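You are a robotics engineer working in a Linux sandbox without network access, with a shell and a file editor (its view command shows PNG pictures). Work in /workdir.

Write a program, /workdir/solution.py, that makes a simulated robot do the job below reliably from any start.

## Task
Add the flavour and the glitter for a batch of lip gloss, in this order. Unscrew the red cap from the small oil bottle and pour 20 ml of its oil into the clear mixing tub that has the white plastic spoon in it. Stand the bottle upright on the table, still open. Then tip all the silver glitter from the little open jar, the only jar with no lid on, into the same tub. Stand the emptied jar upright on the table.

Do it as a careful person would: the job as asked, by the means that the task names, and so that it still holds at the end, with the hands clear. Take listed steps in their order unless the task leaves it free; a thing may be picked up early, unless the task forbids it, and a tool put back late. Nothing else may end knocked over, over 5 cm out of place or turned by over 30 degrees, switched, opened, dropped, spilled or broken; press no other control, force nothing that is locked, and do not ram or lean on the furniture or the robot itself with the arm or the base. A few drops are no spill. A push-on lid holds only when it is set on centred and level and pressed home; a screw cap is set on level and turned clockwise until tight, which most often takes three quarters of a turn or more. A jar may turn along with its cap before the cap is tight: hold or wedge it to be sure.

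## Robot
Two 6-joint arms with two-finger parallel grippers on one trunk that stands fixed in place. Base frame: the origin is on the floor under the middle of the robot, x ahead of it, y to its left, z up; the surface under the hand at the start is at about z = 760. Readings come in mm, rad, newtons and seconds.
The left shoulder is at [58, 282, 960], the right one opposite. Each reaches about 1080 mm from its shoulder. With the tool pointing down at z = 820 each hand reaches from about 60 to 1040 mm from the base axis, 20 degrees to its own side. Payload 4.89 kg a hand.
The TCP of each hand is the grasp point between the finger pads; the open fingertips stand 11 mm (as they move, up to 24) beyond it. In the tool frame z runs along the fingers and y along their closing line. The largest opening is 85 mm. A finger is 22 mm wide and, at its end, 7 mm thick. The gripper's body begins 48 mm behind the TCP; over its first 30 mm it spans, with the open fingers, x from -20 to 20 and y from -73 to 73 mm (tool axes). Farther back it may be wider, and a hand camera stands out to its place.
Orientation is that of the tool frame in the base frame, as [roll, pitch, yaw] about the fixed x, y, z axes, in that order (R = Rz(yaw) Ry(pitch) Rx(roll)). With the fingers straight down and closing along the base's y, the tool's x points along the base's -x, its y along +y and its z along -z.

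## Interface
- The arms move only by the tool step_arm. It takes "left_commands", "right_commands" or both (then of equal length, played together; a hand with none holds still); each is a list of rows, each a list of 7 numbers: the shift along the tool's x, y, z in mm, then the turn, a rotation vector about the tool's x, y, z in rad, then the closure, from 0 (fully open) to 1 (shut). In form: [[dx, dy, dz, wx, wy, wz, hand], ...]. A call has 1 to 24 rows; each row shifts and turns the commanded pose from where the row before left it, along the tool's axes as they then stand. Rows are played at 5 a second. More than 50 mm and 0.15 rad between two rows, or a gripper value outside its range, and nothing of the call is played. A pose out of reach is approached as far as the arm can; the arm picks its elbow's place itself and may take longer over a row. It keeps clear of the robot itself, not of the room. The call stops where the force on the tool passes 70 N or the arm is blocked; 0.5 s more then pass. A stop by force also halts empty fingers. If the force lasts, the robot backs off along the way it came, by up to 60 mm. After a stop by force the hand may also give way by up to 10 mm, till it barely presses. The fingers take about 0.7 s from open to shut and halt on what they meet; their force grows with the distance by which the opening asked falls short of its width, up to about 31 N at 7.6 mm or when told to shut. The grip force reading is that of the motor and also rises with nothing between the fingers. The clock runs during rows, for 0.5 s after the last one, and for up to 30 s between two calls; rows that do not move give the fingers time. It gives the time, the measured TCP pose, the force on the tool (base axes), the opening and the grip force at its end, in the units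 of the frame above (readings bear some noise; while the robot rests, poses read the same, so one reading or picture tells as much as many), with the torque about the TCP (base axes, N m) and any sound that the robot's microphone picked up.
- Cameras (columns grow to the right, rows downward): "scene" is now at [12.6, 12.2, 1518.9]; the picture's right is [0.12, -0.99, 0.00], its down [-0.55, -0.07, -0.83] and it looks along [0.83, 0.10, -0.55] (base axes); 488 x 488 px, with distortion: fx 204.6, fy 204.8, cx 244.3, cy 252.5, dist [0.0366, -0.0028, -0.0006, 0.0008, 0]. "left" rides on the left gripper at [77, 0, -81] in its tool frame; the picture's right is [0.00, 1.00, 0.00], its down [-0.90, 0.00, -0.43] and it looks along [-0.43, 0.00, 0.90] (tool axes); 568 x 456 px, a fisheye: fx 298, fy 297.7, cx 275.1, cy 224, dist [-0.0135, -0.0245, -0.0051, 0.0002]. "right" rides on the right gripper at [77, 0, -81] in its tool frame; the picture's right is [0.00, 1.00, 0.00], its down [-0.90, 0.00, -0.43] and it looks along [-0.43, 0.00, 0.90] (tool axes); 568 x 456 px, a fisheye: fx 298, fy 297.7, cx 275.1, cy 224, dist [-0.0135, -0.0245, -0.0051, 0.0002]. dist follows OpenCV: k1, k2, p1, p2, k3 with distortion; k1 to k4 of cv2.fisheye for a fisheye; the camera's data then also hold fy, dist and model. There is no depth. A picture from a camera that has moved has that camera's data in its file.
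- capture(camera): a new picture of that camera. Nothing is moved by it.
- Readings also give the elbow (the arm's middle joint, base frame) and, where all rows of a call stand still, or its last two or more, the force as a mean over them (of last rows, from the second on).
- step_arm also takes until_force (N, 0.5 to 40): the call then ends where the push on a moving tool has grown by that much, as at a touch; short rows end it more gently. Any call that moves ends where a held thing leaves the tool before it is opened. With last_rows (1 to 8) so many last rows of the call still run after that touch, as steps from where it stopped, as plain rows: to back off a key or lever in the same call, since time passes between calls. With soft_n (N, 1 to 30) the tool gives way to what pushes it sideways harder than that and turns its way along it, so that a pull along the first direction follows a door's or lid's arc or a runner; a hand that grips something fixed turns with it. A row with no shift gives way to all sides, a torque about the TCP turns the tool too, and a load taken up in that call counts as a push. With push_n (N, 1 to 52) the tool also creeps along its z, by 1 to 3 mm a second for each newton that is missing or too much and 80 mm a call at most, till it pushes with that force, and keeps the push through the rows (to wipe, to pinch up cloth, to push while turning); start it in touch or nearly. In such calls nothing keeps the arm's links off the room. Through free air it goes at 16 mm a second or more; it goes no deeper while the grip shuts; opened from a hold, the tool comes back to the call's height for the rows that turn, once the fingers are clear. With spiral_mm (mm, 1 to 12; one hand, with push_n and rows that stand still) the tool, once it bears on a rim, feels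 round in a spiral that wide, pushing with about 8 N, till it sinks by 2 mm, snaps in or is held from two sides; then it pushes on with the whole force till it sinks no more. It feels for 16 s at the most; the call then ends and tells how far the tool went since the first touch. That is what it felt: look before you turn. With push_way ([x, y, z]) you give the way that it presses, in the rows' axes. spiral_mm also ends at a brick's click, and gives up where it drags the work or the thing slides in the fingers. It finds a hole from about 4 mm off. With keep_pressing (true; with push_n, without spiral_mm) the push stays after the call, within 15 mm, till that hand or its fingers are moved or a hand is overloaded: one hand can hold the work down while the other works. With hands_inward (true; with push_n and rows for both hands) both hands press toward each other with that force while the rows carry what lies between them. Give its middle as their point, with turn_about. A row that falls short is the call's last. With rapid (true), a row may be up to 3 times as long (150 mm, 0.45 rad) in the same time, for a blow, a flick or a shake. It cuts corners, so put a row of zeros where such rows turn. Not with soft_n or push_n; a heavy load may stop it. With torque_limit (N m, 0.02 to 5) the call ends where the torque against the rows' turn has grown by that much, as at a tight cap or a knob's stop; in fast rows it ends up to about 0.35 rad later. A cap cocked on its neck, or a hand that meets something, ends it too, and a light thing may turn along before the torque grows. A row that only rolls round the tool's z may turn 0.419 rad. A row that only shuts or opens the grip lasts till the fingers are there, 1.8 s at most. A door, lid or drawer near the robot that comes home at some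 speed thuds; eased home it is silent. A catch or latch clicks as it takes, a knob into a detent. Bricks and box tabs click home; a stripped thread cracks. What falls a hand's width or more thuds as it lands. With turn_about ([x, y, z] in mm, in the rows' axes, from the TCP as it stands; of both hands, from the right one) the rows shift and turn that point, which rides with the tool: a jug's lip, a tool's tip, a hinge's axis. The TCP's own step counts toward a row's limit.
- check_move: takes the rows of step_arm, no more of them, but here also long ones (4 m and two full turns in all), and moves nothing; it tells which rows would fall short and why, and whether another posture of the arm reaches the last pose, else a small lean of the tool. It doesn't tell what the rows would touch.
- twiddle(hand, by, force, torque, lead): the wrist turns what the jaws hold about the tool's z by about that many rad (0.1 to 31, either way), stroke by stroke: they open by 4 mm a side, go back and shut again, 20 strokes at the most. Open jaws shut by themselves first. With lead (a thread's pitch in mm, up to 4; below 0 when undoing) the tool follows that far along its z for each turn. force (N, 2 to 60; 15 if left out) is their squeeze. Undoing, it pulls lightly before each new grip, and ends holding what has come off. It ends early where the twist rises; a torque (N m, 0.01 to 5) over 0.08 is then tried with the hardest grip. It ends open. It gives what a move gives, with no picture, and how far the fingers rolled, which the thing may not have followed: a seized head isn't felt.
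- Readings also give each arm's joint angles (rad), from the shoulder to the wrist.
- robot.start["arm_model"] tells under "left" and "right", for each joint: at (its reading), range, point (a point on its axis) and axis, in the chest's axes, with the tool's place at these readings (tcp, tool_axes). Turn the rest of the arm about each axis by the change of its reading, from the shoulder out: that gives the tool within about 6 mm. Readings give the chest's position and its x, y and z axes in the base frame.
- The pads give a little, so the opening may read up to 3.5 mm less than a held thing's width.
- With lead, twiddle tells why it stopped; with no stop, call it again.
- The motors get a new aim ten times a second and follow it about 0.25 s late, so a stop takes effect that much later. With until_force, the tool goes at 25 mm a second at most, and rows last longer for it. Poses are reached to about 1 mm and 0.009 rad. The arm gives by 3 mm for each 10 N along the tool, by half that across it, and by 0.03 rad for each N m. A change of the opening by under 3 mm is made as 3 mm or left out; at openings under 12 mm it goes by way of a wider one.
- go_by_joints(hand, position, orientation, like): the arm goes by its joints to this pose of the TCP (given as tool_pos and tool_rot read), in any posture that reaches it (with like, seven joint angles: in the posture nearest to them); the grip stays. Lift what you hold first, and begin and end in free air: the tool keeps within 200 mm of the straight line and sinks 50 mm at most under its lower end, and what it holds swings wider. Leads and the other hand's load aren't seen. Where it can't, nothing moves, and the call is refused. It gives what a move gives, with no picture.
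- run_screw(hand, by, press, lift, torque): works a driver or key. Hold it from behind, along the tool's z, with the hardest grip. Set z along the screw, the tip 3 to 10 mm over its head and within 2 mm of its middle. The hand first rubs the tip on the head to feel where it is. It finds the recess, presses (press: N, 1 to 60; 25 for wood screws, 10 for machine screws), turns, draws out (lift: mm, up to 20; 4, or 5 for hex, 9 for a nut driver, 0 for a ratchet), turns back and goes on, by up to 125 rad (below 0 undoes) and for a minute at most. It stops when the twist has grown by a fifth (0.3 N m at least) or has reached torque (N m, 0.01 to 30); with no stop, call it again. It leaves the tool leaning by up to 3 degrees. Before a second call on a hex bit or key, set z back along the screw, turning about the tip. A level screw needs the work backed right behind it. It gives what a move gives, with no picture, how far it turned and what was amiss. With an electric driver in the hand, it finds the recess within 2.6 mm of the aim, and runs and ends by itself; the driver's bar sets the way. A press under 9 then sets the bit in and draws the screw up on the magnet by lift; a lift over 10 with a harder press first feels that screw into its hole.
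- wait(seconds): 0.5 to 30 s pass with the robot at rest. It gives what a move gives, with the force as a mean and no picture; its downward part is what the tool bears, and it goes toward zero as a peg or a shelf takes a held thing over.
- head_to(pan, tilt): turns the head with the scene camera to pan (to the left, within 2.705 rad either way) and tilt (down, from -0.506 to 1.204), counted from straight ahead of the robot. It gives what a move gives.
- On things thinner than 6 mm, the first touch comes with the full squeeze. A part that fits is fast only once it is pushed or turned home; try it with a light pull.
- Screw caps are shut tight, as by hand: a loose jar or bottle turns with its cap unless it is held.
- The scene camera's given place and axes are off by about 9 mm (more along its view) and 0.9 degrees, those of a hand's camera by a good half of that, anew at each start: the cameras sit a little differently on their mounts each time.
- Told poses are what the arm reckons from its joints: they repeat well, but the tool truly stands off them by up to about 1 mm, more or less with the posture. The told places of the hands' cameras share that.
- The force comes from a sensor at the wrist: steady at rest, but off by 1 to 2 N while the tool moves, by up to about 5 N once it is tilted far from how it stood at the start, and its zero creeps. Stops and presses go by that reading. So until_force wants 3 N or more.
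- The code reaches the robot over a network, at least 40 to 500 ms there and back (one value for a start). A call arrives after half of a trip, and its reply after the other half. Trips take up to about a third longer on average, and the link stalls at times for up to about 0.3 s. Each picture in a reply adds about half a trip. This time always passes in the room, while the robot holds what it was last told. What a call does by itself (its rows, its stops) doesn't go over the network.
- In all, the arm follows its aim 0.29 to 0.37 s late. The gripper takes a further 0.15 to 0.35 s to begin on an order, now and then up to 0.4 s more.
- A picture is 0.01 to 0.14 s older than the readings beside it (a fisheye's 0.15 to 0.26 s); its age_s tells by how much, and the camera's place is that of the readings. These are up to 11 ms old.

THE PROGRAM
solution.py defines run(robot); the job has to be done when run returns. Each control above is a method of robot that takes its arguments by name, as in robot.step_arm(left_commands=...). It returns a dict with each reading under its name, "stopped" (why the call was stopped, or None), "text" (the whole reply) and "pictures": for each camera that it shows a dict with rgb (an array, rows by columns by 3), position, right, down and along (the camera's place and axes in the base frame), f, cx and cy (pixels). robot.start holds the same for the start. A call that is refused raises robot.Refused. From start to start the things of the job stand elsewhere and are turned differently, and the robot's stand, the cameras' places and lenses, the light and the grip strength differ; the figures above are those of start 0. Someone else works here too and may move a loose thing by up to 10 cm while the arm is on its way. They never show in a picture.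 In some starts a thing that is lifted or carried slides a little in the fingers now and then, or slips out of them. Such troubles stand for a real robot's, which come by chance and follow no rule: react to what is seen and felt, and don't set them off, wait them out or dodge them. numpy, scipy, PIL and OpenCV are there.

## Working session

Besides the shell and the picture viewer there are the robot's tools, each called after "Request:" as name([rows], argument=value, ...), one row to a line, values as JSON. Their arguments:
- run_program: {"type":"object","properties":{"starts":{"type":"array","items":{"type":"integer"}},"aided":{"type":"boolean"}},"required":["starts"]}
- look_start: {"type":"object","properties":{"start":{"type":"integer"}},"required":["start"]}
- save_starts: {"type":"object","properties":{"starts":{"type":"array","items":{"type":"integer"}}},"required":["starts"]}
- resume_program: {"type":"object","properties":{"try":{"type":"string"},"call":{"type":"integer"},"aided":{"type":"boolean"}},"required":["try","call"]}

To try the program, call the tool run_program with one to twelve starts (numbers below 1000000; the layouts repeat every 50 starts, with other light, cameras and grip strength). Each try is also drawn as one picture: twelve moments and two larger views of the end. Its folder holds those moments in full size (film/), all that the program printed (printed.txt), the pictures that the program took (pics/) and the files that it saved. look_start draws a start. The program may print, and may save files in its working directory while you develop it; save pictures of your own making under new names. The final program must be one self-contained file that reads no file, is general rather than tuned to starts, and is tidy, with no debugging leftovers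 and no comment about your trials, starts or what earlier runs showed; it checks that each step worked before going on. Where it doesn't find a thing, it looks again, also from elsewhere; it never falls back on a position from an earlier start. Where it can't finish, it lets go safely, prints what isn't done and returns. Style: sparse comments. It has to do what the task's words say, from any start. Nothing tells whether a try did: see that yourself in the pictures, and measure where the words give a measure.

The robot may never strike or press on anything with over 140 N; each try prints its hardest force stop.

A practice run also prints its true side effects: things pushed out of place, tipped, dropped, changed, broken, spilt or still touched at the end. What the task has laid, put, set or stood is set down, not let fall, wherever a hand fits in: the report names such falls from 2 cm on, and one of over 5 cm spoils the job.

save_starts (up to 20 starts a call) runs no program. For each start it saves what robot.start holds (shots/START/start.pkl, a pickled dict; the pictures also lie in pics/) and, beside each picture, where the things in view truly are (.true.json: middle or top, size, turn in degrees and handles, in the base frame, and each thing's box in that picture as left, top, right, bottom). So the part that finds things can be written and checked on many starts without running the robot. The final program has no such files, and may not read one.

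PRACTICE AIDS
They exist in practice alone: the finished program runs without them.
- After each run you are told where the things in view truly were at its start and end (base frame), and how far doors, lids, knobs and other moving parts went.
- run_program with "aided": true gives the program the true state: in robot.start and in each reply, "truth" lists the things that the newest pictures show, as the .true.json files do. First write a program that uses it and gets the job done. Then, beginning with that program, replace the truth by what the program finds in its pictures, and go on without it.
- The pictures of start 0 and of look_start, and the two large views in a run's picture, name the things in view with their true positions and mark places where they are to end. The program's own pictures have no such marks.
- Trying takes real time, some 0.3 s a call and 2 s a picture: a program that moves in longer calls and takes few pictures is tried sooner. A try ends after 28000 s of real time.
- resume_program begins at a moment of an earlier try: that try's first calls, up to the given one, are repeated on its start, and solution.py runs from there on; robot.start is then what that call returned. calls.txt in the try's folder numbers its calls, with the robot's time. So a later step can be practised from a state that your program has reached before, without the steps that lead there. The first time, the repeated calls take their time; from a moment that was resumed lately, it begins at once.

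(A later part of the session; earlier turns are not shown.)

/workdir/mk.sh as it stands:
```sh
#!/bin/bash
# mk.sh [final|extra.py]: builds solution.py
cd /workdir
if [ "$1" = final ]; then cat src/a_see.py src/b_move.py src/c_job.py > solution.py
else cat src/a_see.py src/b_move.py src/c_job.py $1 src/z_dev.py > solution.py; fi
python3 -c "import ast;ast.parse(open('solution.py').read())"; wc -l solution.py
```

```bash
cd /workdir; sed -n 76,135p runs/043_start7/log.txt | cut -c1-200; ./mk.sh x_drop.py
```

```text
111.8 l e n6 [659.8, 329.7, 1019.7] w84.8 F[-0.4, 1.5, -0.6] 
113.8 l l n5 [603.4, 226.2, 909.9] w84.8 F[0.3, 0.6, -1.0] 
115.8 l p n1 [603.4, 226.1, 909.8] w0.0 F[0.2, 0.5, -1.0] 
116.9 r l n1 [560.1, -429.6, 1049.8] w85.3 F[-0.3, -0.3, 1.2] 
118.1 l e n1 [603.0, 226.3, 930.0] w0.0 F[-0.3, 0.8, -0.6] 
120.3 l p n1 [603.2, 226.4, 929.9] w85.3 F[-0.2, 0.9, -0.5] 
122.8 l l n5 [421.5, 290.9, 989.6] w85.3 F[-0.2, 0.4, -0.9] 
  PIC 14 left t {'cher': ([626.0, 255.0, 778.0], 90), 'mixi': ([960.0, 50.0, 799.0], 0), 'glit': ([713.0, -207.0, 776.0], 0)}
     = find_cap None
     = find_fallen_bottle (array([629.254, 263.274, 778.   ]), array([0.545, 0.839, 0.   ]))
125.8 l l n5 [592.3, 274.0, 928.4] w85.3 F[-0.3, 0.0, -0.3] 
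  PIC 15 left t {'cher': ([626.0, 255.0, 778.0], 90), 'mixi': ([960.0, 50.0, 799.0], 0), 'glit': ([713.0, -207.0, 776.0], 0)}
     = find_cap None
     = find_fallen_bottle (array([629.221, 261.974, 778.   ]), array([0.5  , 0.866, 0.   ]))
128.7 l l n7 [559.2, 550.1, 1020.7] w85.3 F[0.2, -0.2, -0.3] 
132.5 l r n0 [619.5, 280.0, 1050.2] w85.3 F[0.5, 0.0, -1.0] 
134.0 l e n2 [660.6, 330.1, 1019.6] w85.3 F[1.0, -1.2, -1.9] 
136.2 l r n6 [629.3, 262.2, 930.0] w85.3 F[1.0, 0.6, -0.1] 
142.5 l p n22 [630.3, 261.7, 788.0] w85.3 F[1.0, -0.7, -0.5] 
145.4 l p n1 [630.3, 261.7, 788.0] w34.9 F[1.4, -0.7, -0.3] 
147.6 l e n6 [630.2, 261.6, 930.2] w34.9 F[0.6, -1.2, -1.8] 
151.3 l r n13 [620.4, 212.2, 929.9] w34.9 F[0.8, -0.3, -0.9] 
156.2 l p n19 [619.4, 211.5, 833.1] w34.9 F[0.8, -0.4, -0.3] 
159.0 l e n17 [619.9, 210.7, 814.3] w34.9 F[0.8, -0.7, -0.1] stopped in row 10 (left hand): the force on the tool changed by as much as was asked; the commanded pose now l
160.4 l e n9 [619.9, 210.8, 814.3] w34.9 F[0.6, -0.7, 0.3] stopped in row 3 (left hand): the force on the tool changed by as much as was asked; the commanded pose now li
162.4 l p n1 [619.8, 210.8, 814.3] w84.8 F[0.7, -0.2, -0.8] 
164.3 l e n5 [619.2, 211.2, 930.0] w84.8 F[1.4, -0.1, -1.2] 
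168.3 l r n15 [620.0, 211.8, 930.7] w84.8 F[0.8, -0.8, -1.0] 
169.5 l e n1 [620.0, 212.0, 930.5] w84.8 F[0.9, -0.7, -0.8] 
170.7 l p n1 [620.0, 212.0, 930.5] w84.8 F[0.7, -0.8, -0.9] 
172.8 l l n4 [479.1, 264.7, 1018.4] w84.8 F[0.1, 0.5, -1.3] 
  PIC 16 left t {'cher': ([619.0, 200.0, 806.0], 0), 'mixi': ([960.0, 50.0, 799.0], 0), 'glit': ([713.0, -207.0, 776.0], 0)}
     = find_cap (array([621.473, 198.634, 852.915]), 1.0)
     = find_fallen_bottle (array([617.808, 200.256, 808.   ]), array([0., 0., 1.]))
175.8 l l n4 [617.4, 199.5, 929.4] w84.8 F[0.6, -0.4, -0.9] 
  PIC 17 left t {'cher': ([619.0, 200.0, 806.0], 0), 'mixi': ([960.0, 50.0, 799.0], 0), 'glit': ([713.0, -207.0, 776.0], 0)}
     = find_cap (array([618.645, 201.134, 857.711]), 0.984375)
     = find_fallen_bottle (array([619.387, 200.817, 808.   ]), array([0., 0., 1.]))
178.4 l l n6 [619.5, 280.6, 1050.7] w84.8 F[1.2, -0.5, -1.3] 
182.2 l r n0 [559.6, 550.1, 1020.3] w84.8 F[0.2, 0.6, -0.7] 
184.4 l e n6 [660.5, 329.6, 1020.3] w84.8 F[-0.4, 0.0, -1.3] 
187.2 l l n7 [494.8, 250.1, 844.9] w84.8 F[0.2, 0.7, -0.9] 
  PIC 18 left n {'cher': ([619.0, 200.0, 806.0], 0), 'mixi': ([960.0, 50.0, 799.0], 0), 'glit': ([713.0, -207.0, 776.0], 0)}
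     = find_cap (array([618.691, 200.764, 855.506]), 1.0)
189.6 l e n4 [573.2, 218.9, 819.3] w84.8 F[0.2, 0.1, -0.5] 
  PIC 19 left n {'cher': ([619.0, 200.0, 806.0], 0), 'mixi': ([960.0, 50.0, 799.0], 0), 'glit': ([713.0, -207.0, 776.0], 0)}
     = find_cap (array([617.926, 200.656, 855.807]), 1.0)
191.6 l e n3 [617.7, 200.7, 804.9] w84.8 F[0.2, 0.9, -0.4] 
  PIC 20 left n {'cher': ([619.0, 200.0, 806.0], 0), 'mixi': ([960.0, 50.0, 799.0], 0), 'glit': ([713.0, -207.0, 776.0], 0)}
     = find_cap (array([617.575, 200.06 , 855.465]), 0.96875)
193.9 l p n1 [617.7, 200.9, 805.1] w35.7 F[0.1, 1.1, 0.0] 
195.7 IN[-12   1   4]t0 l e n4 [617.6, 200.9, 834.5] w35.3 F[-0.4, 0.4, -2.2] 
  PIC 21 left d {'cher': ([618.0, 200.0, 823.0], 0), 'mixi': ([960.0, 50.0, 799.0], 0), 'glit': ([713.0, -207.0, 776.0], 0)}
     = fit_held (array([617.074, 200.462, 871.926]), array([-0.001, -0.003,  1.   ]))
197.7 IN[-11   1   4]t0 l e n1 [617.5, 199.8, 834.7] w35.3 F[-0.5, 0.3, -1.9] 
200.2 IN[-11   0   4]t0 l e n22 [617.3, 200.5, 818.6] w35.3 F[0.2, 0.4, 0.2] stopped in row 9 (left hand): the force on the tool changed by as much as was asked; the commanded pose now li
202.0 l p n1 [617.3, 200.6, 818.5] w84.8 F[0.3, 0.2, -0.3] 
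203.9 l e n5 [492.8, 248.8, 859.8] w84.8 F[0.7, 0.4, -0.7] 
  PIC 22 left e {'cher': ([618.0, 200.0, 806.0], 0), 'mixi': ([960.0, 50.0, 799.0], 0), 'glit': ([713.0, -207.0, 776.0], 0)}
     = find_cap (array([618.127, 199.865, 855.473]), 1.0)
1418 solution.py
```

Request:
run_program(starts=[1,13,14,22,36], aided=true)

```text
start 1: the program ran to its end; ended at 338 s after 166 calls; force stops 0; side effects: glitter silver tipped; spilled 4 ml or g; something was spilt; picture: runs/044_start1/film.png
truly, at the start (base frame, mm): cherry oil bottle middle [753.0, -6.0, 806.0], turned 82.0 degrees; mixing tub middle [910.0, 50.0, 799.0], turned -76.0 degrees; work table top [925.0, 0.0, 760.0], turned -90.0 degrees; glitter jar middle [677.0, -68.0, 776.0], turned 121.0 degrees; lid middle [650.0, -300.0, 764.0], turned -90.0 degrees; lid middle [753.0, -6.0, 849.0], turned 82.0 degrees
truly, at the end (base frame, mm): cherry oil bottle middle [753.0, -6.0, 806.0], turned 82.0 degrees; mixing tub middle [910.0, 50.0, 799.0], turned -76.0 degrees; work table top [925.0, 0.0, 760.0], turned -90.0 degrees; glitter jar middle [647.0, 52.0, 783.0], turned 130.0 degrees; lid middle [650.0, -300.0, 764.0], turned -90.0 degrees; kitchen scale tare button middle [824.0, 405.0, 779.0], slid to -0.0 (shut 0.0, open 2.0); pigment pouch middle [858.0, -488.0, 763.0], turned -93.0 degrees; pigment pouch middle [861.0, -381.0, 763.0], turned -86.0 degrees; purple pouch zip middle [900.0, -490.0, 763.0], turned to -0.0 degrees (shut 0.0, open 70.0); red pouch zip middle [902.0, -378.0, 763.0], turned to -0.0 degrees (shut 0.0, open 70.0); kitchen scale middle [910.0, 460.0, 769.0], turned -90.0 degrees
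truly, parts that move: kitchen scale tare button slides from 0 (shut) to 2 (open) mm: -0 at the start, -0 to -0 on the way, -0 at the end; blue pouch zip turns from 0 (shut) to 70 (open) degrees: -0 at the start, -0 to -0 on the way, -0 at the end; purple pouch zip turns from 0 (shut) to 70 (open) degrees: -0 at the start, -0 to -0 on the way, -0 at the end; red pouch zip turns from 0 (shut) to 70 (open) degrees: -0 at the start, -0 to -0 on the way, -0 at the end; alcohol spray trigger turns from 0 (shut) to 20 (open) degrees: -0 at the start, -0 to -0 on the way, -0 at the end
fake: upside down d 90 mouth 128.76735093071764 at [576.579  -4.944 760.   ]
Trying again: fake.
Stopped: the right arm fell short of its goal. Not done: stand the jar on the table.
t 338.3 weights None None tilt None

start 13: the program ran to its end; ended at 280 s after 169 calls; force stops 0; side effects: glitter silver tipped; spilled 4 ml or g; something was spilt; picture: runs/044_start13/film.png
truly, at the start (base frame, mm): cherry oil bottle middle [588.0, 161.0, 806.0], turned 128.0 degrees; mixing tub middle [910.0, 0.0, 799.0], turned -76.0 degrees; work table top [925.0, -50.0, 760.0], turned -90.0 degrees; glitter jar middle [715.0, -239.0, 776.0], turned -55.0 degrees; lid middle [588.0, 161.0, 849.0], turned 128.0 degrees; lid middle [650.0, -350.0, 764.0], turned -90.0 degrees; pigment pouch middle [861.0, -431.0, 763.0], turned -86.0 degrees
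truly, at the end (base frame, mm): cherry oil bottle middle [588.0, 161.0, 806.0], turned 128.0 degrees; mixing tub middle [910.0, 0.0, 799.0], turned -76.0 degrees; work table top [925.0, -50.0, 760.0], turned -90.0 degrees; glitter jar middle [710.0, 3.0, 780.0], turned 125.0 degrees; lid middle [650.0, -350.0, 764.0], turned -90.0 degrees; lid middle [588.0, 161.0, 849.0], turned 128.0 degrees; kitchen scale tare button middle [824.0, 355.0, 779.0], slid to -0.0 (shut 0.0, open 2.0); pigment pouch middle [861.0, -431.0, 763.0], turned -86.0 degrees; pigment pouch middle [858.0, -538.0, 763.0], turned -93.0 degrees; glitter jar middle [830.0, 650.0, 776.0], turned -87.0 degrees; red pouch zip middle [902.0, -428.0, 763.0], turned to -0.0 degrees (shut 0.0, open 70.0); kitchen scale middle [910.0, 410.0, 769.0], turned -90.0 degrees
truly, parts that move: kitchen scale tare button slides from 0 (shut) to 2 (open) mm: -0 at the start, -0 to -0 on the way, -0 at the end; blue pouch zip turns from 0 (shut) to 70 (open) degrees: -0 at the start, -0 to -0 on the way, -0 at the end; red pouch zip turns from 0 (shut) to 70 (open) degrees: -0 at the start, -0 to -0 on the way, -0 at the end; purple pouch zip turns from 0 (shut) to 70 (open) degrees: -0 at the start, -0 to -0 on the way, -0 at the end
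fake: lying d 169.50495044908018 mouth 191.00876606223486 at [ 662.732 -182.631  760.   ]
Trying again: fake.
Trying again: the right hand's hold gave way.
Trying again: the right hand's hold gave way.
Stopped: the hand has no way to the jar. Not done: stand the jar on the table.
t 279.4 weights None None tilt None

start 14: the program ran to its end; ended at 99 s after 59 calls; force stops 1, the hardest at 80 N; side effects: none; picture: runs/044_start14/film.png
truly, at the start (base frame, mm): cherry oil bottle middle [648.0, -18.0, 806.0], turned 179.0 degrees; mixing tub middle [860.0, 0.0, 799.0], turned -76.0 degrees; work table top [875.0, -50.0, 760.0], turned -90.0 degrees; glitter jar middle [570.0, 52.0, 776.0], turned 145.0 degrees; lid middle [648.0, -18.0, 849.0], turned 179.0 degrees; lid middle [600.0, -350.0, 764.0], turned -90.0 degrees
truly, at the end (base frame, mm): cherry oil bottle middle [649.0, -19.0, 806.0], turned -176.0 degrees; mixing tub middle [860.0, 0.0, 799.0], turned -76.0 degrees; work table top [875.0, -50.0, 760.0], turned -90.0 degrees; glitter jar middle [615.0, 116.0, 776.0], turned 146.0 degrees; lid middle [600.0, -350.0, 764.0], turned -90.0 degrees; kitchen scale tare button middle [774.0, 355.0, 779.0], slid to -0.0 (shut 0.0, open 2.0); pigment pouch middle [811.0, -431.0, 763.0], turned -86.0 degrees; pigment pouch middle [808.0, -538.0, 763.0], turned -93.0 degrees; lid middle [780.0, 650.0, 791.0], turned -87.0 degrees; red pouch zip middle [852.0, -428.0, 763.0], turned to -0.0 degrees (shut 0.0, open 70.0); kitchen scale middle [860.0, 410.0, 769.0], turned -90.0 degrees; purple pouch zip middle [850.0, -540.0, 763.0], turned to -0.0 degrees (shut 0.0, open 70.0); lid middle [890.0, 610.0, 849.0], turned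 -81.0 degrees; mini spatula middle [780.0, -707.0, 763.0], turned -95.0 degrees
truly, parts that move: kitchen scale tare button slides from 0 (shut) to 2 (open) mm: -0 at the start, -0 to -0 on the way, -0 at the end; blue pouch zip turns from 0 (shut) to 70 (open) degrees: -0 at the start, -0 to -0 on the way, -0 at the end; red pouch zip turns from 0 (shut) to 70 (open) degrees: -0 at the start, -0 to -0 on the way, -0 at the end; purple pouch zip turns from 0 (shut) to 70 (open) degrees: -0 at the start, -0 to -0 on the way, -0 at the end; alcohol spray trigger turns from 0 (shut) to 20 (open) degrees: -0 at the start, -0 to -0 on the way, -0 at the end
fake: lying d 213.2901948631829 mouth 259.60259871997556 at [597.388 142.697 760.   ]
Stopped: the right arm was stopped: stopped in row 22 (right hand): the force on the tool passed its limit at 80 N (the readings are from after the stop); the commanded pose is now the measured one. Not done: stand the jar on the table.
t 98.8 weights None None tilt None

start 22: the program ran to its end; ended at 51 s after 35 calls; force stops 0; side effects: none; picture: runs/044_start22/film.png
truly, at the start (base frame, mm): cherry oil bottle middle [603.0, -56.0, 806.0], turned -12.0 degrees; mixing tub middle [860.0, -50.0, 799.0], turned -76.0 degrees; work table top [875.0, -100.0, 760.0], turned -90.0 degrees; glitter jar middle [669.0, -74.0, 776.0], turned -166.0 degrees; lid middle [600.0, -400.0, 764.0], turned -90.0 degrees; lid middle [603.0, -56.0, 849.0], turned -12.0 degrees; kitchen scale tare button middle [774.0, 305.0, 779.0], slid to -0.0 (shut 0.0, open 2.0); pigment pouch middle [811.0, -481.0, 763.0], turned -86.0 degrees; pigment pouch middle [839.0, -190.0, 768.0], turned -42.0 degrees
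truly, at the end (base frame, mm): cherry oil bottle middle [603.0, -56.0, 806.0], turned -12.0 degrees; mixing tub middle [860.0, -50.0, 799.0], turned -76.0 degrees; work table top [875.0, -100.0, 760.0], turned -90.0 degrees; glitter jar middle [669.0, -74.0, 776.0], turned -166.0 degrees; lid middle [600.0, -400.0, 764.0], turned -90.0 degrees; kitchen scale tare button middle [774.0, 305.0, 779.0], slid to -0.0 (shut 0.0, open 2.0); lid middle [780.0, 600.0, 791.0], turned -87.0 degrees; pigment pouch middle [811.0, -481.0, 763.0], turned -86.0 degrees; pigment pouch middle [808.0, -588.0, 763.0], turned -93.0 degrees; red pouch zip middle [852.0, -478.0, 763.0], turned to -0.0 degrees (shut 0.0, open 70.0); kitchen scale middle [860.0, 360.0, 769.0], turned -90.0 degrees; lid middle [603.0, -56.0, 849.0], turned -12.0 degrees; vanilla oil bottle middle [890.0, 560.0, 806.0], turned -81.0 degrees; purple pouch zip middle [849.0, -590.0, 763.0], turned to -0.0 degrees (shut 0.0, open 70.0)
truly, parts that move: kitchen scale tare button slides from 0 (shut) to 2 (open) mm: -0 at the start, -0 to -0 on the way, -0 at the end; blue pouch zip turns from 0 (shut) to 70 (open) degrees: -0 at the start, -0 to -0 on the way, -0 at the end; red pouch zip turns from 0 (shut) to 70 (open) degrees: -0 at the start, -0 to -0 on the way, -0 at the end; purple pouch zip turns from 0 (shut) to 70 (open) degrees: -0 at the start, -0 to -0 on the way, -0 at the end
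Stopped: the hand has no way to the jar. Not done: stand the jar on the table.
t 50.5 weights None None tilt None

start 36: the program ran to its end; ended at 231 s after 125 calls; force stops 0; side effects: glitter silver tipped; picture: runs/044_start36/film.png
truly, at the start (base frame, mm): cherry oil bottle middle [669.0, 130.0, 806.0], turned -50.0 degrees; mixing tub middle [910.0, 50.0, 799.0], turned -76.0 degrees; work table top [925.0, 0.0, 760.0], turned -90.0 degrees; glitter jar middle [740.0, -108.0, 776.0], turned 93.0 degrees; lid middle [650.0, -300.0, 764.0], turned -90.0 degrees; lid middle [669.0, 130.0, 849.0], turned -50.0 degrees
truly, at the end (base frame, mm): cherry oil bottle middle [669.0, 130.0, 806.0], turned -50.0 degrees; mixing tub middle [910.0, 50.0, 799.0], turned -76.0 degrees; work table top [925.0, 0.0, 760.0], turned -90.0 degrees; glitter jar middle [649.0, -67.0, 780.0], turned 44.0 degrees; lid middle [650.0, -300.0, 764.0], turned -90.0 degrees; lid middle [669.0, 130.0, 849.0], turned -50.0 degrees; kitchen scale tare button middle [824.0, 405.0, 779.0], slid to -0.0 (shut 0.0, open 2.0); pigment pouch middle [858.0, -488.0, 763.0], turned -93.0 degrees; pigment pouch middle [861.0, -381.0, 763.0], turned -86.0 degrees; kitchen scale middle [910.0, 460.0, 769.0], turned -90.0 degrees
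truly, parts that move: kitchen scale tare button slides from 0 (shut) to 2 (open) mm: -0 at the start, -0 to -0 on the way, -0 at the end; blue pouch zip turns from 0 (shut) to 70 (open) degrees: -0 at the start, -0 to -0 on the way, -0 at the end; purple pouch zip turns from 0 (shut) to 70 (open) degrees: -0 at the start, -0 to -0 on the way, -0 at the end; red pouch zip turns from 0 (shut) to 70 (open) degrees: -0 at the start, -0 to -0 on the way, -0 at the end; alcohol spray trigger turns from 0 (shut) to 20 (open) degrees: -0 at the start, -0 to -0 on the way, -0 at the end
fake: lying d 305.4890758758846 mouth 336.8556111447829 at [604.655 -87.878 760.   ]
Trying again: fake.
Stopped: the hand has no way to the jar. Not done: stand the jar on the table.
t 230.8 weights None None tilt None
```

```bash
cd /workdir; for s in 36 13; do echo == $s; awk '/find_fallen|PIC|stopped/' runs/044_start$s/log.txt | tail -32 | cut -c1-230; tail -22 runs/044_start$s/log.txt | cut -c1-160; done
```

```text
== 36
  PIC 4 left survey>calibrate>sight_cap {'cher': ([669.0, 130.0, 806.0], 0), 'mixi': ([910.0, 50.0, 799.0], 0), 'glit': ([740.0, -108.0, 776.0], 0)}
  PIC 5 left survey>calibrate>sight_cap {'cher': ([669.0, 130.0, 806.0], 0), 'mixi': ([910.0, 50.0, 799.0], 0), 'glit': ([740.0, -108.0, 776.0], 0)}
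  PIC 6 left survey>calibrate>sight_cap {'cher': ([669.0, 130.0, 806.0], 0), 'mixi': ([910.0, 50.0, 799.0], 0), 'glit': ([740.0, -108.0, 776.0], 0)}
  PIC 7 left survey>calibrate>sight_cap {'cher': ([669.0, 130.0, 806.0], 0), 'mixi': ([910.0, 50.0, 799.0], 0), 'glit': ([740.0, -108.0, 776.0], 0)}
  PIC 8 right uncap>calibrate>sight_cap {'cher': ([669.0, 130.0, 806.0], 0), 'mixi': ([910.0, 50.0, 799.0], 0), 'glit': ([740.0, -108.0, 776.0], 0)}
  PIC 9 right uncap>calibrate>sight_cap {'cher': ([669.0, 130.0, 806.0], 0), 'mixi': ([910.0, 50.0, 799.0], 0), 'glit': ([740.0, -108.0, 776.0], 0)}
  PIC 10 right uncap>calibrate>sight_cap {'cher': ([669.0, 130.0, 806.0], 0), 'mixi': ([910.0, 50.0, 799.0], 0), 'glit': ([740.0, -108.0, 776.0], 0)}
  PIC 11 right uncap>calibrate>sight_cap {'cher': ([669.0, 130.0, 806.0], 0), 'mixi': ([910.0, 50.0, 799.0], 0), 'glit': ([740.0, -108.0, 776.0], 0)}
  PIC 12 right stand_jar>_drop>put_down>take>grasp>close_in {'cher': ([669.0, 130.0, 806.0], 0), 'mixi': ([910.0, 50.0, 799.0], 0), 'glit': ([740.0, -108.0, 776.0], 0)}
  PIC 13 right stand_jar>_drop>put_down>take>grasp>close_in {'cher': ([669.0, 130.0, 806.0], 0), 'mixi': ([910.0, 50.0, 799.0], 0), 'glit': ([740.0, -108.0, 776.0], 0)}
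  PIC 14 right stand_jar>_drop>put_down>take>grasp>close_in {'cher': ([669.0, 130.0, 806.0], 0), 'mixi': ([910.0, 50.0, 799.0], 0), 'glit': ([740.0, -108.0, 776.0], 0)}
  PIC 15 right stand_jar>_drop>put_down>take>check_hold {'cher': ([669.0, 130.0, 806.0], 0), 'mixi': ([910.0, 50.0, 799.0], 0), 'glit': ([741.0, -109.0, 806.0], 0)}
  PIC 16 right stand_jar>_drop>put_down>stand>hover>check_hold {'cher': ([669.0, 130.0, 806.0], 0), 'mixi': ([910.0, 50.0, 799.0], 0), 'glit': ([638.0, -80.0, 826.0], 0)}
76.0 IN[-3 -1  7]t0 r stand_jar>_drop>put_down>stand>touch_down>move n20 [633.9, -85.2, 781.6] w40.5 F[-4.3, -1.1, 0.1] stopped in row 12 (right hand): the force on the tool changed by as much as was asked; the commanded pose now 
  PIC 17 right stand_jar>_drop>put_down>release {'cher': ([669.0, 130.0, 806.0], 0), 'mixi': ([910.0, 50.0, 799.0], 0), 'glit': ([638.0, -82.0, 776.0], 0)}
  PIC 18 right stand_jar>put_down>take>recover>sight_fallen>search>look_at {'cher': ([669.0, 130.0, 806.0], 0), 'mixi': ([910.0, 50.0, 799.0], 0), 'glit': ([599.0, -79.0, 780.0], 96)}
  PIC 19 right stand_jar>put_down>take>recover>sight_fallen>search>look_at {'cher': ([669.0, 130.0, 806.0], 0), 'mixi': ([910.0, 50.0, 799.0], 0), 'glit': ([599.0, -79.0, 780.0], 96)}
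  PIC 20 right stand_jar>put_down>take>recover>sight_fallen>search>look_at {'cher': ([669.0, 130.0, 806.0], 0), 'mixi': ([910.0, 50.0, 799.0], 0), 'glit': ([599.0, -79.0, 780.0], 96)}
     = find_fallen_jar (array([602.536, -82.4  , 779.5  ]), array([ 0.866, -0.5  , -0.   ]))
  PIC 21 right stand_jar>put_down>take>recover>sight_fallen>search>jar_finder>from_above>look_at {'cher': ([669.0, 130.0, 806.0], 0), 'mixi': ([910.0, 50.0, 799.0], 0), 'glit': ([599.0, -79.0, 780.0], 96)}
     = find_fallen_jar (array([603.072, -82.4  , 779.5  ]), array([ 0.866, -0.5  , -0.   ]))
187.7 r stand_jar>put_down>take>recover>turn_up>touch_down>move n16 [631.5, -57.3, 783.4] w41.1 F[-3.3, -1.1, 2.3] stopped in row 13 (right hand): the force on the tool changed by as much as was asked; the commanded pose now 
  PIC 22 right stand_jar>put_down>take>recover>sight_fallen>search>look_at {'cher': ([669.0, 130.0, 806.0], 0), 'mixi': ([910.0, 50.0, 799.0], 0), 'glit': ([649.0, -67.0, 780.0], 96)}
  PIC 23 right stand_jar>put_down>take>recover>sight_fallen>search>look_at {'cher': ([669.0, 130.0, 806.0], 0), 'mixi': ([910.0, 50.0, 799.0], 0), 'glit': ([649.0, -67.0, 780.0], 96)}
  PIC 24 right stand_jar>put_down>take>recover>sight_fallen>search>look_at {'cher': ([669.0, 130.0, 806.0], 0), 'mixi': ([910.0, 50.0, 799.0], 0), 'glit': ([649.0, -67.0, 780.0], 96)}
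     = find_fallen_jar (array([648.936, -72.929, 779.5  ]), array([ 0.766, -0.643, -0.   ]))
  PIC 25 right stand_jar>put_down>take>recover>sight_fallen>search>jar_finder>from_above>look_at {'cher': ([669.0, 130.0, 806.0], 0), 'mixi': ([910.0, 50.0, 799.0], 0), 'glit': ([649.0, -67.0, 780.0], 96)}
     = find_fallen_jar None
  PIC 26 right stand_jar>put_down>take>recover>sight_fallen>search>look_at {'cher': ([669.0, 130.0, 806.0], 0), 'mixi': ([910.0, 50.0, 799.0], 0), 'glit': ([649.0, -67.0, 780.0], 96)}
     = find_fallen_jar (array([674.429, 122.564, 779.5  ]), array([ 0.643, -0.766, -0.   ]))
  PIC 27 right stand_jar>put_down>take>recover>sight_fallen>search>jar_finder>from_above>look_at {'cher': ([669.0, 130.0, 806.0], 0), 'mixi': ([910.0, 50.0, 799.0], 0), 'glit': ([649.0, -67.0, 780.0], 96)}
     = find_fallen_jar (array([680. , 118.5, 779.5]), array([-0.643,  0.766,  0.   ]))
195.7 r stand_jar>put_down>take>recover>turn_up>hang_over n15 [631.9, -57.9, 930.6] w85.2 F[-0.1, 0.0, -0.2] 
196.8 r stand_jar>put_down>take>recover>sight_fallen>move n1 [631.6, -57.9, 930.7] w85.2 F[-0.3, -0.2, 0.0] 
197.8 r stand_jar>put_down>take>recover>sight_fallen>grip n1 [631.6, -57.9, 930.7] w85.2 F[-0.3, -0.2, 0.3] 
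200.7 r stand_jar>put_down>take>recover>sight_fallen>search>look_at>travel n4 [506.1, -137.3, 1019.4] w85.2 F[-1.8, -0.4, -0.5] 
  PIC 22 right stand_jar>put_down>take>recover>sight_fallen>search>look_at {'cher': ([669.0, 130.0, 806.0], 0), 'mixi': ([910.0, 50.0, 799.0], 0), 'glit': ([649
203.8 r stand_jar>put_down>take>recover>sight_fallen>search>look_at>travel n4 [550.0, -184.5, 1020.0] w85.2 F[-2.5, -0.3, -0.4] 
  PIC 23 right stand_jar>put_down>take>recover>sight_fallen>search>look_at {'cher': ([669.0, 130.0, 806.0], 0), 'mixi': ([910.0, 50.0, 799.0], 0), 'glit': ([649
206.7 r stand_jar>put_down>take>recover>sight_fallen>search>look_at>travel n7 [482.4, -77.7, 1019.8] w85.2 F[-1.2, -0.2, -1.0] 
  PIC 24 right stand_jar>put_down>take>recover>sight_fallen>search>look_at {'cher': ([669.0, 130.0, 806.0], 0), 'mixi': ([910.0, 50.0, 799.0], 0), 'glit': ([649
     = find_fallen_jar (array([648.936, -72.929, 779.5  ]), array([ 0.766, -0.643, -0.   ]))
212.0 r stand_jar>put_down>take>recover>sight_fallen>search>jar_finder>from_above>look_at>travel n5 [648.7, -72.8, 930.3] w85.2 F[-0.7, 0.3, 0.4] 
  PIC 25 right stand_jar>put_down>take>recover>sight_fallen>search>jar_finder>from_above>look_at {'cher': ([669.0, 130.0, 806.0], 0), 'mixi': ([910.0, 50.0, 799
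     = find_fallen_jar None
215.5 r stand_jar>put_down>take>recover>sight_fallen>search>look_at>travel n5 [521.7, 10.0, 1019.6] w85.2 F[-1.8, -1.2, -1.0] 
  PIC 26 right stand_jar>put_down>take>recover>sight_fallen>search>look_at {'cher': ([669.0, 130.0, 806.0], 0), 'mixi': ([910.0, 50.0, 799.0], 0), 'glit': ([649
     = find_fallen_jar (array([674.429, 122.564, 779.5  ]), array([ 0.643, -0.766, -0.   ]))
224.0 r stand_jar>put_down>take>recover>sight_fallen>search>jar_finder>from_above>look_at>travel n5 [674.7, 122.0, 929.7] w85.2 F[-0.2, 0.2, -0.2] 
  PIC 27 right stand_jar>put_down>take>recover>sight_fallen>search>jar_finder>from_above>look_at {'cher': ([669.0, 130.0, 806.0], 0), 'mixi': ([910.0, 50.0, 799
     = find_fallen_jar (array([680. , 118.5, 779.5]), array([-0.643,  0.766,  0.   ]))
226.2 r stand_jar>put_down>take>recover>turn_up>hang_over n1 [680.6, 118.5, 929.9] w85.2 F[-0.9, 0.4, 0.1] 
229.7 r let_go>park>travel n13 [557.0, -429.2, 1050.3] w85.2 F[-0.9, -0.2, -1.0] 
230.8 l let_go>park>travel n1 [560.3, 430.1, 1050.0] w85.2 F[1.2, -1.3, -0.8] 
== 13
  PIC 14 right stand_jar>_drop>put_down>take>grasp>close_in {'cher': ([588.0, 161.0, 806.0], 0), 'mixi': ([910.0, 0.0, 799.0], 0), 'glit': ([715.0, -239.0, 776.0], 0)}
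  PIC 15 right stand_jar>_drop>put_down>take>check_hold {'cher': ([588.0, 161.0, 806.0], 0), 'mixi': ([910.0, 0.0, 799.0], 0), 'glit': ([716.0, -240.0, 807.0], 1)}
  PIC 16 right stand_jar>_drop>put_down>stand>hover>check_hold {'cher': ([588.0, 161.0, 806.0], 0), 'mixi': ([910.0, 0.0, 799.0], 0), 'glit': ([651.0, -153.0, 826.0], 1)}
74.6 IN[-3  0 10]t1 r stand_jar>_drop>put_down>stand>touch_down>move n21 [646.3, -156.4, 782.8] w40.3 F[-0.4, -0.7, -1.1] stopped in row 13 (right hand): the force on the tool changed by as much as was asked; the commanded pose no
  PIC 17 right stand_jar>_drop>put_down>release {'cher': ([588.0, 161.0, 806.0], 0), 'mixi': ([910.0, 0.0, 799.0], 0), 'glit': ([830.0, 650.0, 776.0], 0)}
  PIC 18 right stand_jar>put_down>take>recover>sight_fallen>search>look_at {'cher': ([588.0, 161.0, 806.0], 0), 'mixi': ([910.0, 0.0, 799.0], 0), 'glit': ([830.0, 650.0, 776.0], 0)}
  PIC 19 right stand_jar>put_down>take>recover>sight_fallen>search>look_at {'cher': ([588.0, 161.0, 806.0], 0), 'mixi': ([910.0, 0.0, 799.0], 0), 'glit': ([830.0, 650.0, 776.0], 0)}
  PIC 20 right stand_jar>put_down>take>recover>sight_fallen>search>look_at {'cher': ([588.0, 161.0, 806.0], 0), 'mixi': ([910.0, 0.0, 799.0], 0), 'glit': ([830.0, 650.0, 776.0], 0)}
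     = find_fallen_jar (array([ 671.9, -160.8,  770.3]), array([-0., -0., -1.]))
  PIC 21 right stand_jar>put_down>take>recover>sight_fallen>search>jar_finder>from_above>look_at {'cher': ([588.0, 161.0, 806.0], 0), 'mixi': ([910.0, 0.0, 799.0], 0), 'glit': ([830.0, 650.0, 776.0], 0)}
     = find_fallen_jar (array([ 672.9, -159.8,  770.3]), array([-0., -0., -1.]))
179.8 r stand_jar>put_down>take>recover>turn_up>touch_down>move n16 [644.0, -81.1, 787.9] w41.1 F[0.3, 0.9, -0.3] stopped in row 11 (right hand): the force on the tool changed by as much as was asked; the commanded pose now 
  PIC 22 right stand_jar>put_down>take>recover>sight_fallen>search>look_at {'cher': ([588.0, 161.0, 806.0], 0), 'mixi': ([910.0, 0.0, 799.0], 0), 'glit': ([830.0, 650.0, 776.0], 0)}
  PIC 23 right stand_jar>put_down>take>recover>sight_fallen>search>look_at {'cher': ([588.0, 161.0, 806.0], 0), 'mixi': ([910.0, 0.0, 799.0], 0), 'glit': ([830.0, 650.0, 776.0], 0)}
  PIC 24 right stand_jar>put_down>take>recover>sight_fallen>search>look_at {'cher': ([588.0, 161.0, 806.0], 0), 'mixi': ([910.0, 0.0, 799.0], 0), 'glit': ([830.0, 650.0, 776.0], 0)}
     = find_fallen_jar (array([648.305, -93.061, 779.5  ]), array([ 0.174, -0.985, -0.   ]))
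  PIC 25 right stand_jar>put_down>take>recover>sight_fallen>search>jar_finder>from_above>look_at {'cher': ([588.0, 161.0, 806.0], 0), 'mixi': ([910.0, 0.0, 799.0], 0), 'glit': ([830.0, 650.0, 776.0], 0)}
     = find_fallen_jar (array([645.937, -93.302, 779.5  ]), array([ 0.342, -0.94 , -0.   ]))
217.6 r stand_jar>put_down>take>recover>turn_up>hang_over n11 [644.1, -63.6, 930.7] w0.0 F[0.2, 0.0, 0.2] stopped in row 11 (right hand): the held thing left the tool; the commanded pose is now the measured one
  PIC 26 right stand_jar>put_down>take>recover>sight_fallen>search>look_at {'cher': ([588.0, 161.0, 806.0], 0), 'mixi': ([910.0, 0.0, 799.0], 0), 'glit': ([830.0, 650.0, 776.0], 0)}
  PIC 27 right stand_jar>put_down>take>recover>sight_fallen>search>look_at {'cher': ([588.0, 161.0, 806.0], 0), 'mixi': ([910.0, 0.0, 799.0], 0), 'glit': ([830.0, 650.0, 776.0], 0)}
  PIC 28 right stand_jar>put_down>take>recover>sight_fallen>search>look_at {'cher': ([588.0, 161.0, 806.0], 0), 'mixi': ([910.0, 0.0, 799.0], 0), 'glit': ([830.0, 650.0, 776.0], 0)}
     = find_fallen_jar (array([695.9  ,  -2.736, 779.5  ]), array([-0.5  , -0.866, -0.   ]))
  PIC 29 right stand_jar>put_down>take>recover>sight_fallen>search>jar_finder>from_above>look_at {'cher': ([588.0, 161.0, 806.0], 0), 'mixi': ([910.0, 0.0, 799.0], 0), 'glit': ([830.0, 650.0, 776.0], 0)}
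     = find_fallen_jar (array([695.9  ,  -1.272, 779.5  ]), array([-0.5  , -0.866, -0.   ]))
251.6 r stand_jar>put_down>take>recover>turn_up n20 [656.4, -9.6, 931.1] w28.5 F[-1.6, 0.3, 2.3] stopped in row 14 (right hand): the held thing left the tool; the commanded pose is now the measured one
  PIC 30 right stand_jar>put_down>take>recover>sight_fallen>search>look_at {'cher': ([588.0, 161.0, 806.0], 0), 'mixi': ([910.0, 0.0, 799.0], 0), 'glit': ([830.0, 650.0, 776.0], 0)}
  PIC 31 right stand_jar>put_down>take>recover>sight_fallen>search>look_at {'cher': ([588.0, 161.0, 806.0], 0), 'mixi': ([910.0, 0.0, 799.0], 0), 'glit': ([830.0, 650.0, 776.0], 0)}
  PIC 32 right stand_jar>put_down>take>recover>sight_fallen>search>look_at {'cher': ([588.0, 161.0, 806.0], 0), 'mixi': ([910.0, 0.0, 799.0], 0), 'glit': ([830.0, 650.0, 776.0], 0)}
     = find_fallen_jar (array([709.9,   0.4, 779.5]), array([1., 0., 0.]))
  PIC 33 right stand_jar>put_down>take>recover>sight_fallen>search>jar_finder>from_above>look_at {'cher': ([588.0, 161.0, 806.0], 0), 'mixi': ([910.0, 0.0, 799.0], 0), 'glit': ([830.0, 650.0, 776.0], 0)}
     = find_fallen_jar (array([711.9,   1.4, 779.5]), array([1., 0., 0.]))
241.7 r stand_jar>put_down>take>recover>turn_up n13 [696.9, -2.4, 787.4] w85.1 F[-0.8, -0.8, 0.7] 
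244.2 r stand_jar>put_down>take>recover>turn_up>grip n1 [696.8, -2.6, 787.7] w41.1 F[-1.0, -0.6, 0.8] 
246.3 r stand_jar>put_down>take>recover>turn_up>move n6 [695.8, -2.7, 929.7] w41.1 F[-0.8, 0.1, 0.0] 
248.1 r stand_jar>put_down>take>recover>turn_up>hang_over n5 [656.0, -9.9, 930.1] w41.1 F[-0.1, -0.1, -0.2] 
251.6 r stand_jar>put_down>take>recover>turn_up n20 [656.4, -9.6, 931.1] w28.5 F[-1.6, 0.3, 2.3] stopped in row 14 (right hand): the held thing left the tool; t
252.8 l stand_jar>put_down>take>recover>turn_up>wait n0 [560.0, 430.3, 1049.9] w85.1 F[-0.3, -1.3, 2.0] 
253.9 l stand_jar>put_down>take>recover>park>travel n1 [560.0, 430.3, 1049.9] w85.1 F[-0.1, -1.1, 1.9] 
255.0 r stand_jar>put_down>take>recover>sight_fallen>move n1 [656.4, -9.6, 931.1] w0.0 F[-1.2, 0.4, 2.4] 
257.0 r stand_jar>put_down>take>recover>sight_fallen>grip n1 [656.4, -9.6, 931.1] w85.1 F[-1.2, 0.6, 2.3] 
261.1 r stand_jar>put_down>take>recover>sight_fallen>search>look_at>travel n15 [532.5, -95.0, 1020.3] w85.1 F[-0.1, -0.4, -0.7] 
  PIC 30 right stand_jar>put_down>take>recover>sight_fallen>search>look_at {'cher': ([588.0, 161.0, 806.0], 0), 'mixi': ([910.0, 0.0, 799.0], 0), 'glit': ([830.
263.5 r stand_jar>put_down>take>recover>sight_fallen>search>look_at>travel n4 [580.1, -138.1, 1020.2] w85.1 F[-0.8, -0.6, -0.3] 
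  PIC 31 right stand_jar>put_down>take>recover>sight_fallen>search>look_at {'cher': ([588.0, 161.0, 806.0], 0), 'mixi': ([910.0, 0.0, 799.0], 0), 'glit': ([830.
266.4 r stand_jar>put_down>take>recover>sight_fallen>search>look_at>travel n7 [508.8, -33.8, 1019.8] w85.1 F[-0.4, -0.9, -1.1] 
  PIC 32 right stand_jar>put_down>take>recover>sight_fallen>search>look_at {'cher': ([588.0, 161.0, 806.0], 0), 'mixi': ([910.0, 0.0, 799.0], 0), 'glit': ([830.
     = find_fallen_jar (array([709.9,   0.4, 779.5]), array([1., 0., 0.]))
272.7 r stand_jar>put_down>take>recover>sight_fallen>search>jar_finder>from_above>look_at>travel n5 [709.1, -1.2, 927.6] w85.1 F[-0.6, 0.4, 0.6] 
  PIC 33 right stand_jar>put_down>take>recover>sight_fallen>search>jar_finder>from_above>look_at {'cher': ([588.0, 161.0, 806.0], 0), 'mixi': ([910.0, 0.0, 799.
     = find_fallen_jar (array([711.9,   1.4, 779.5]), array([1., 0., 0.]))
275.2 r stand_jar>put_down>take>recover>turn_up>hang_over n1 [712.3, 1.9, 930.3] w85.1 F[-0.1, 0.2, 0.2] 
278.4 r let_go>park>travel n11 [557.9, -429.8, 1046.8] w85.1 F[-0.1, -0.4, -1.1] 
279.4 l let_go>park>travel n1 [559.7, 430.1, 1049.9] w85.1 F[-0.1, -1.3, 2.0] 
```

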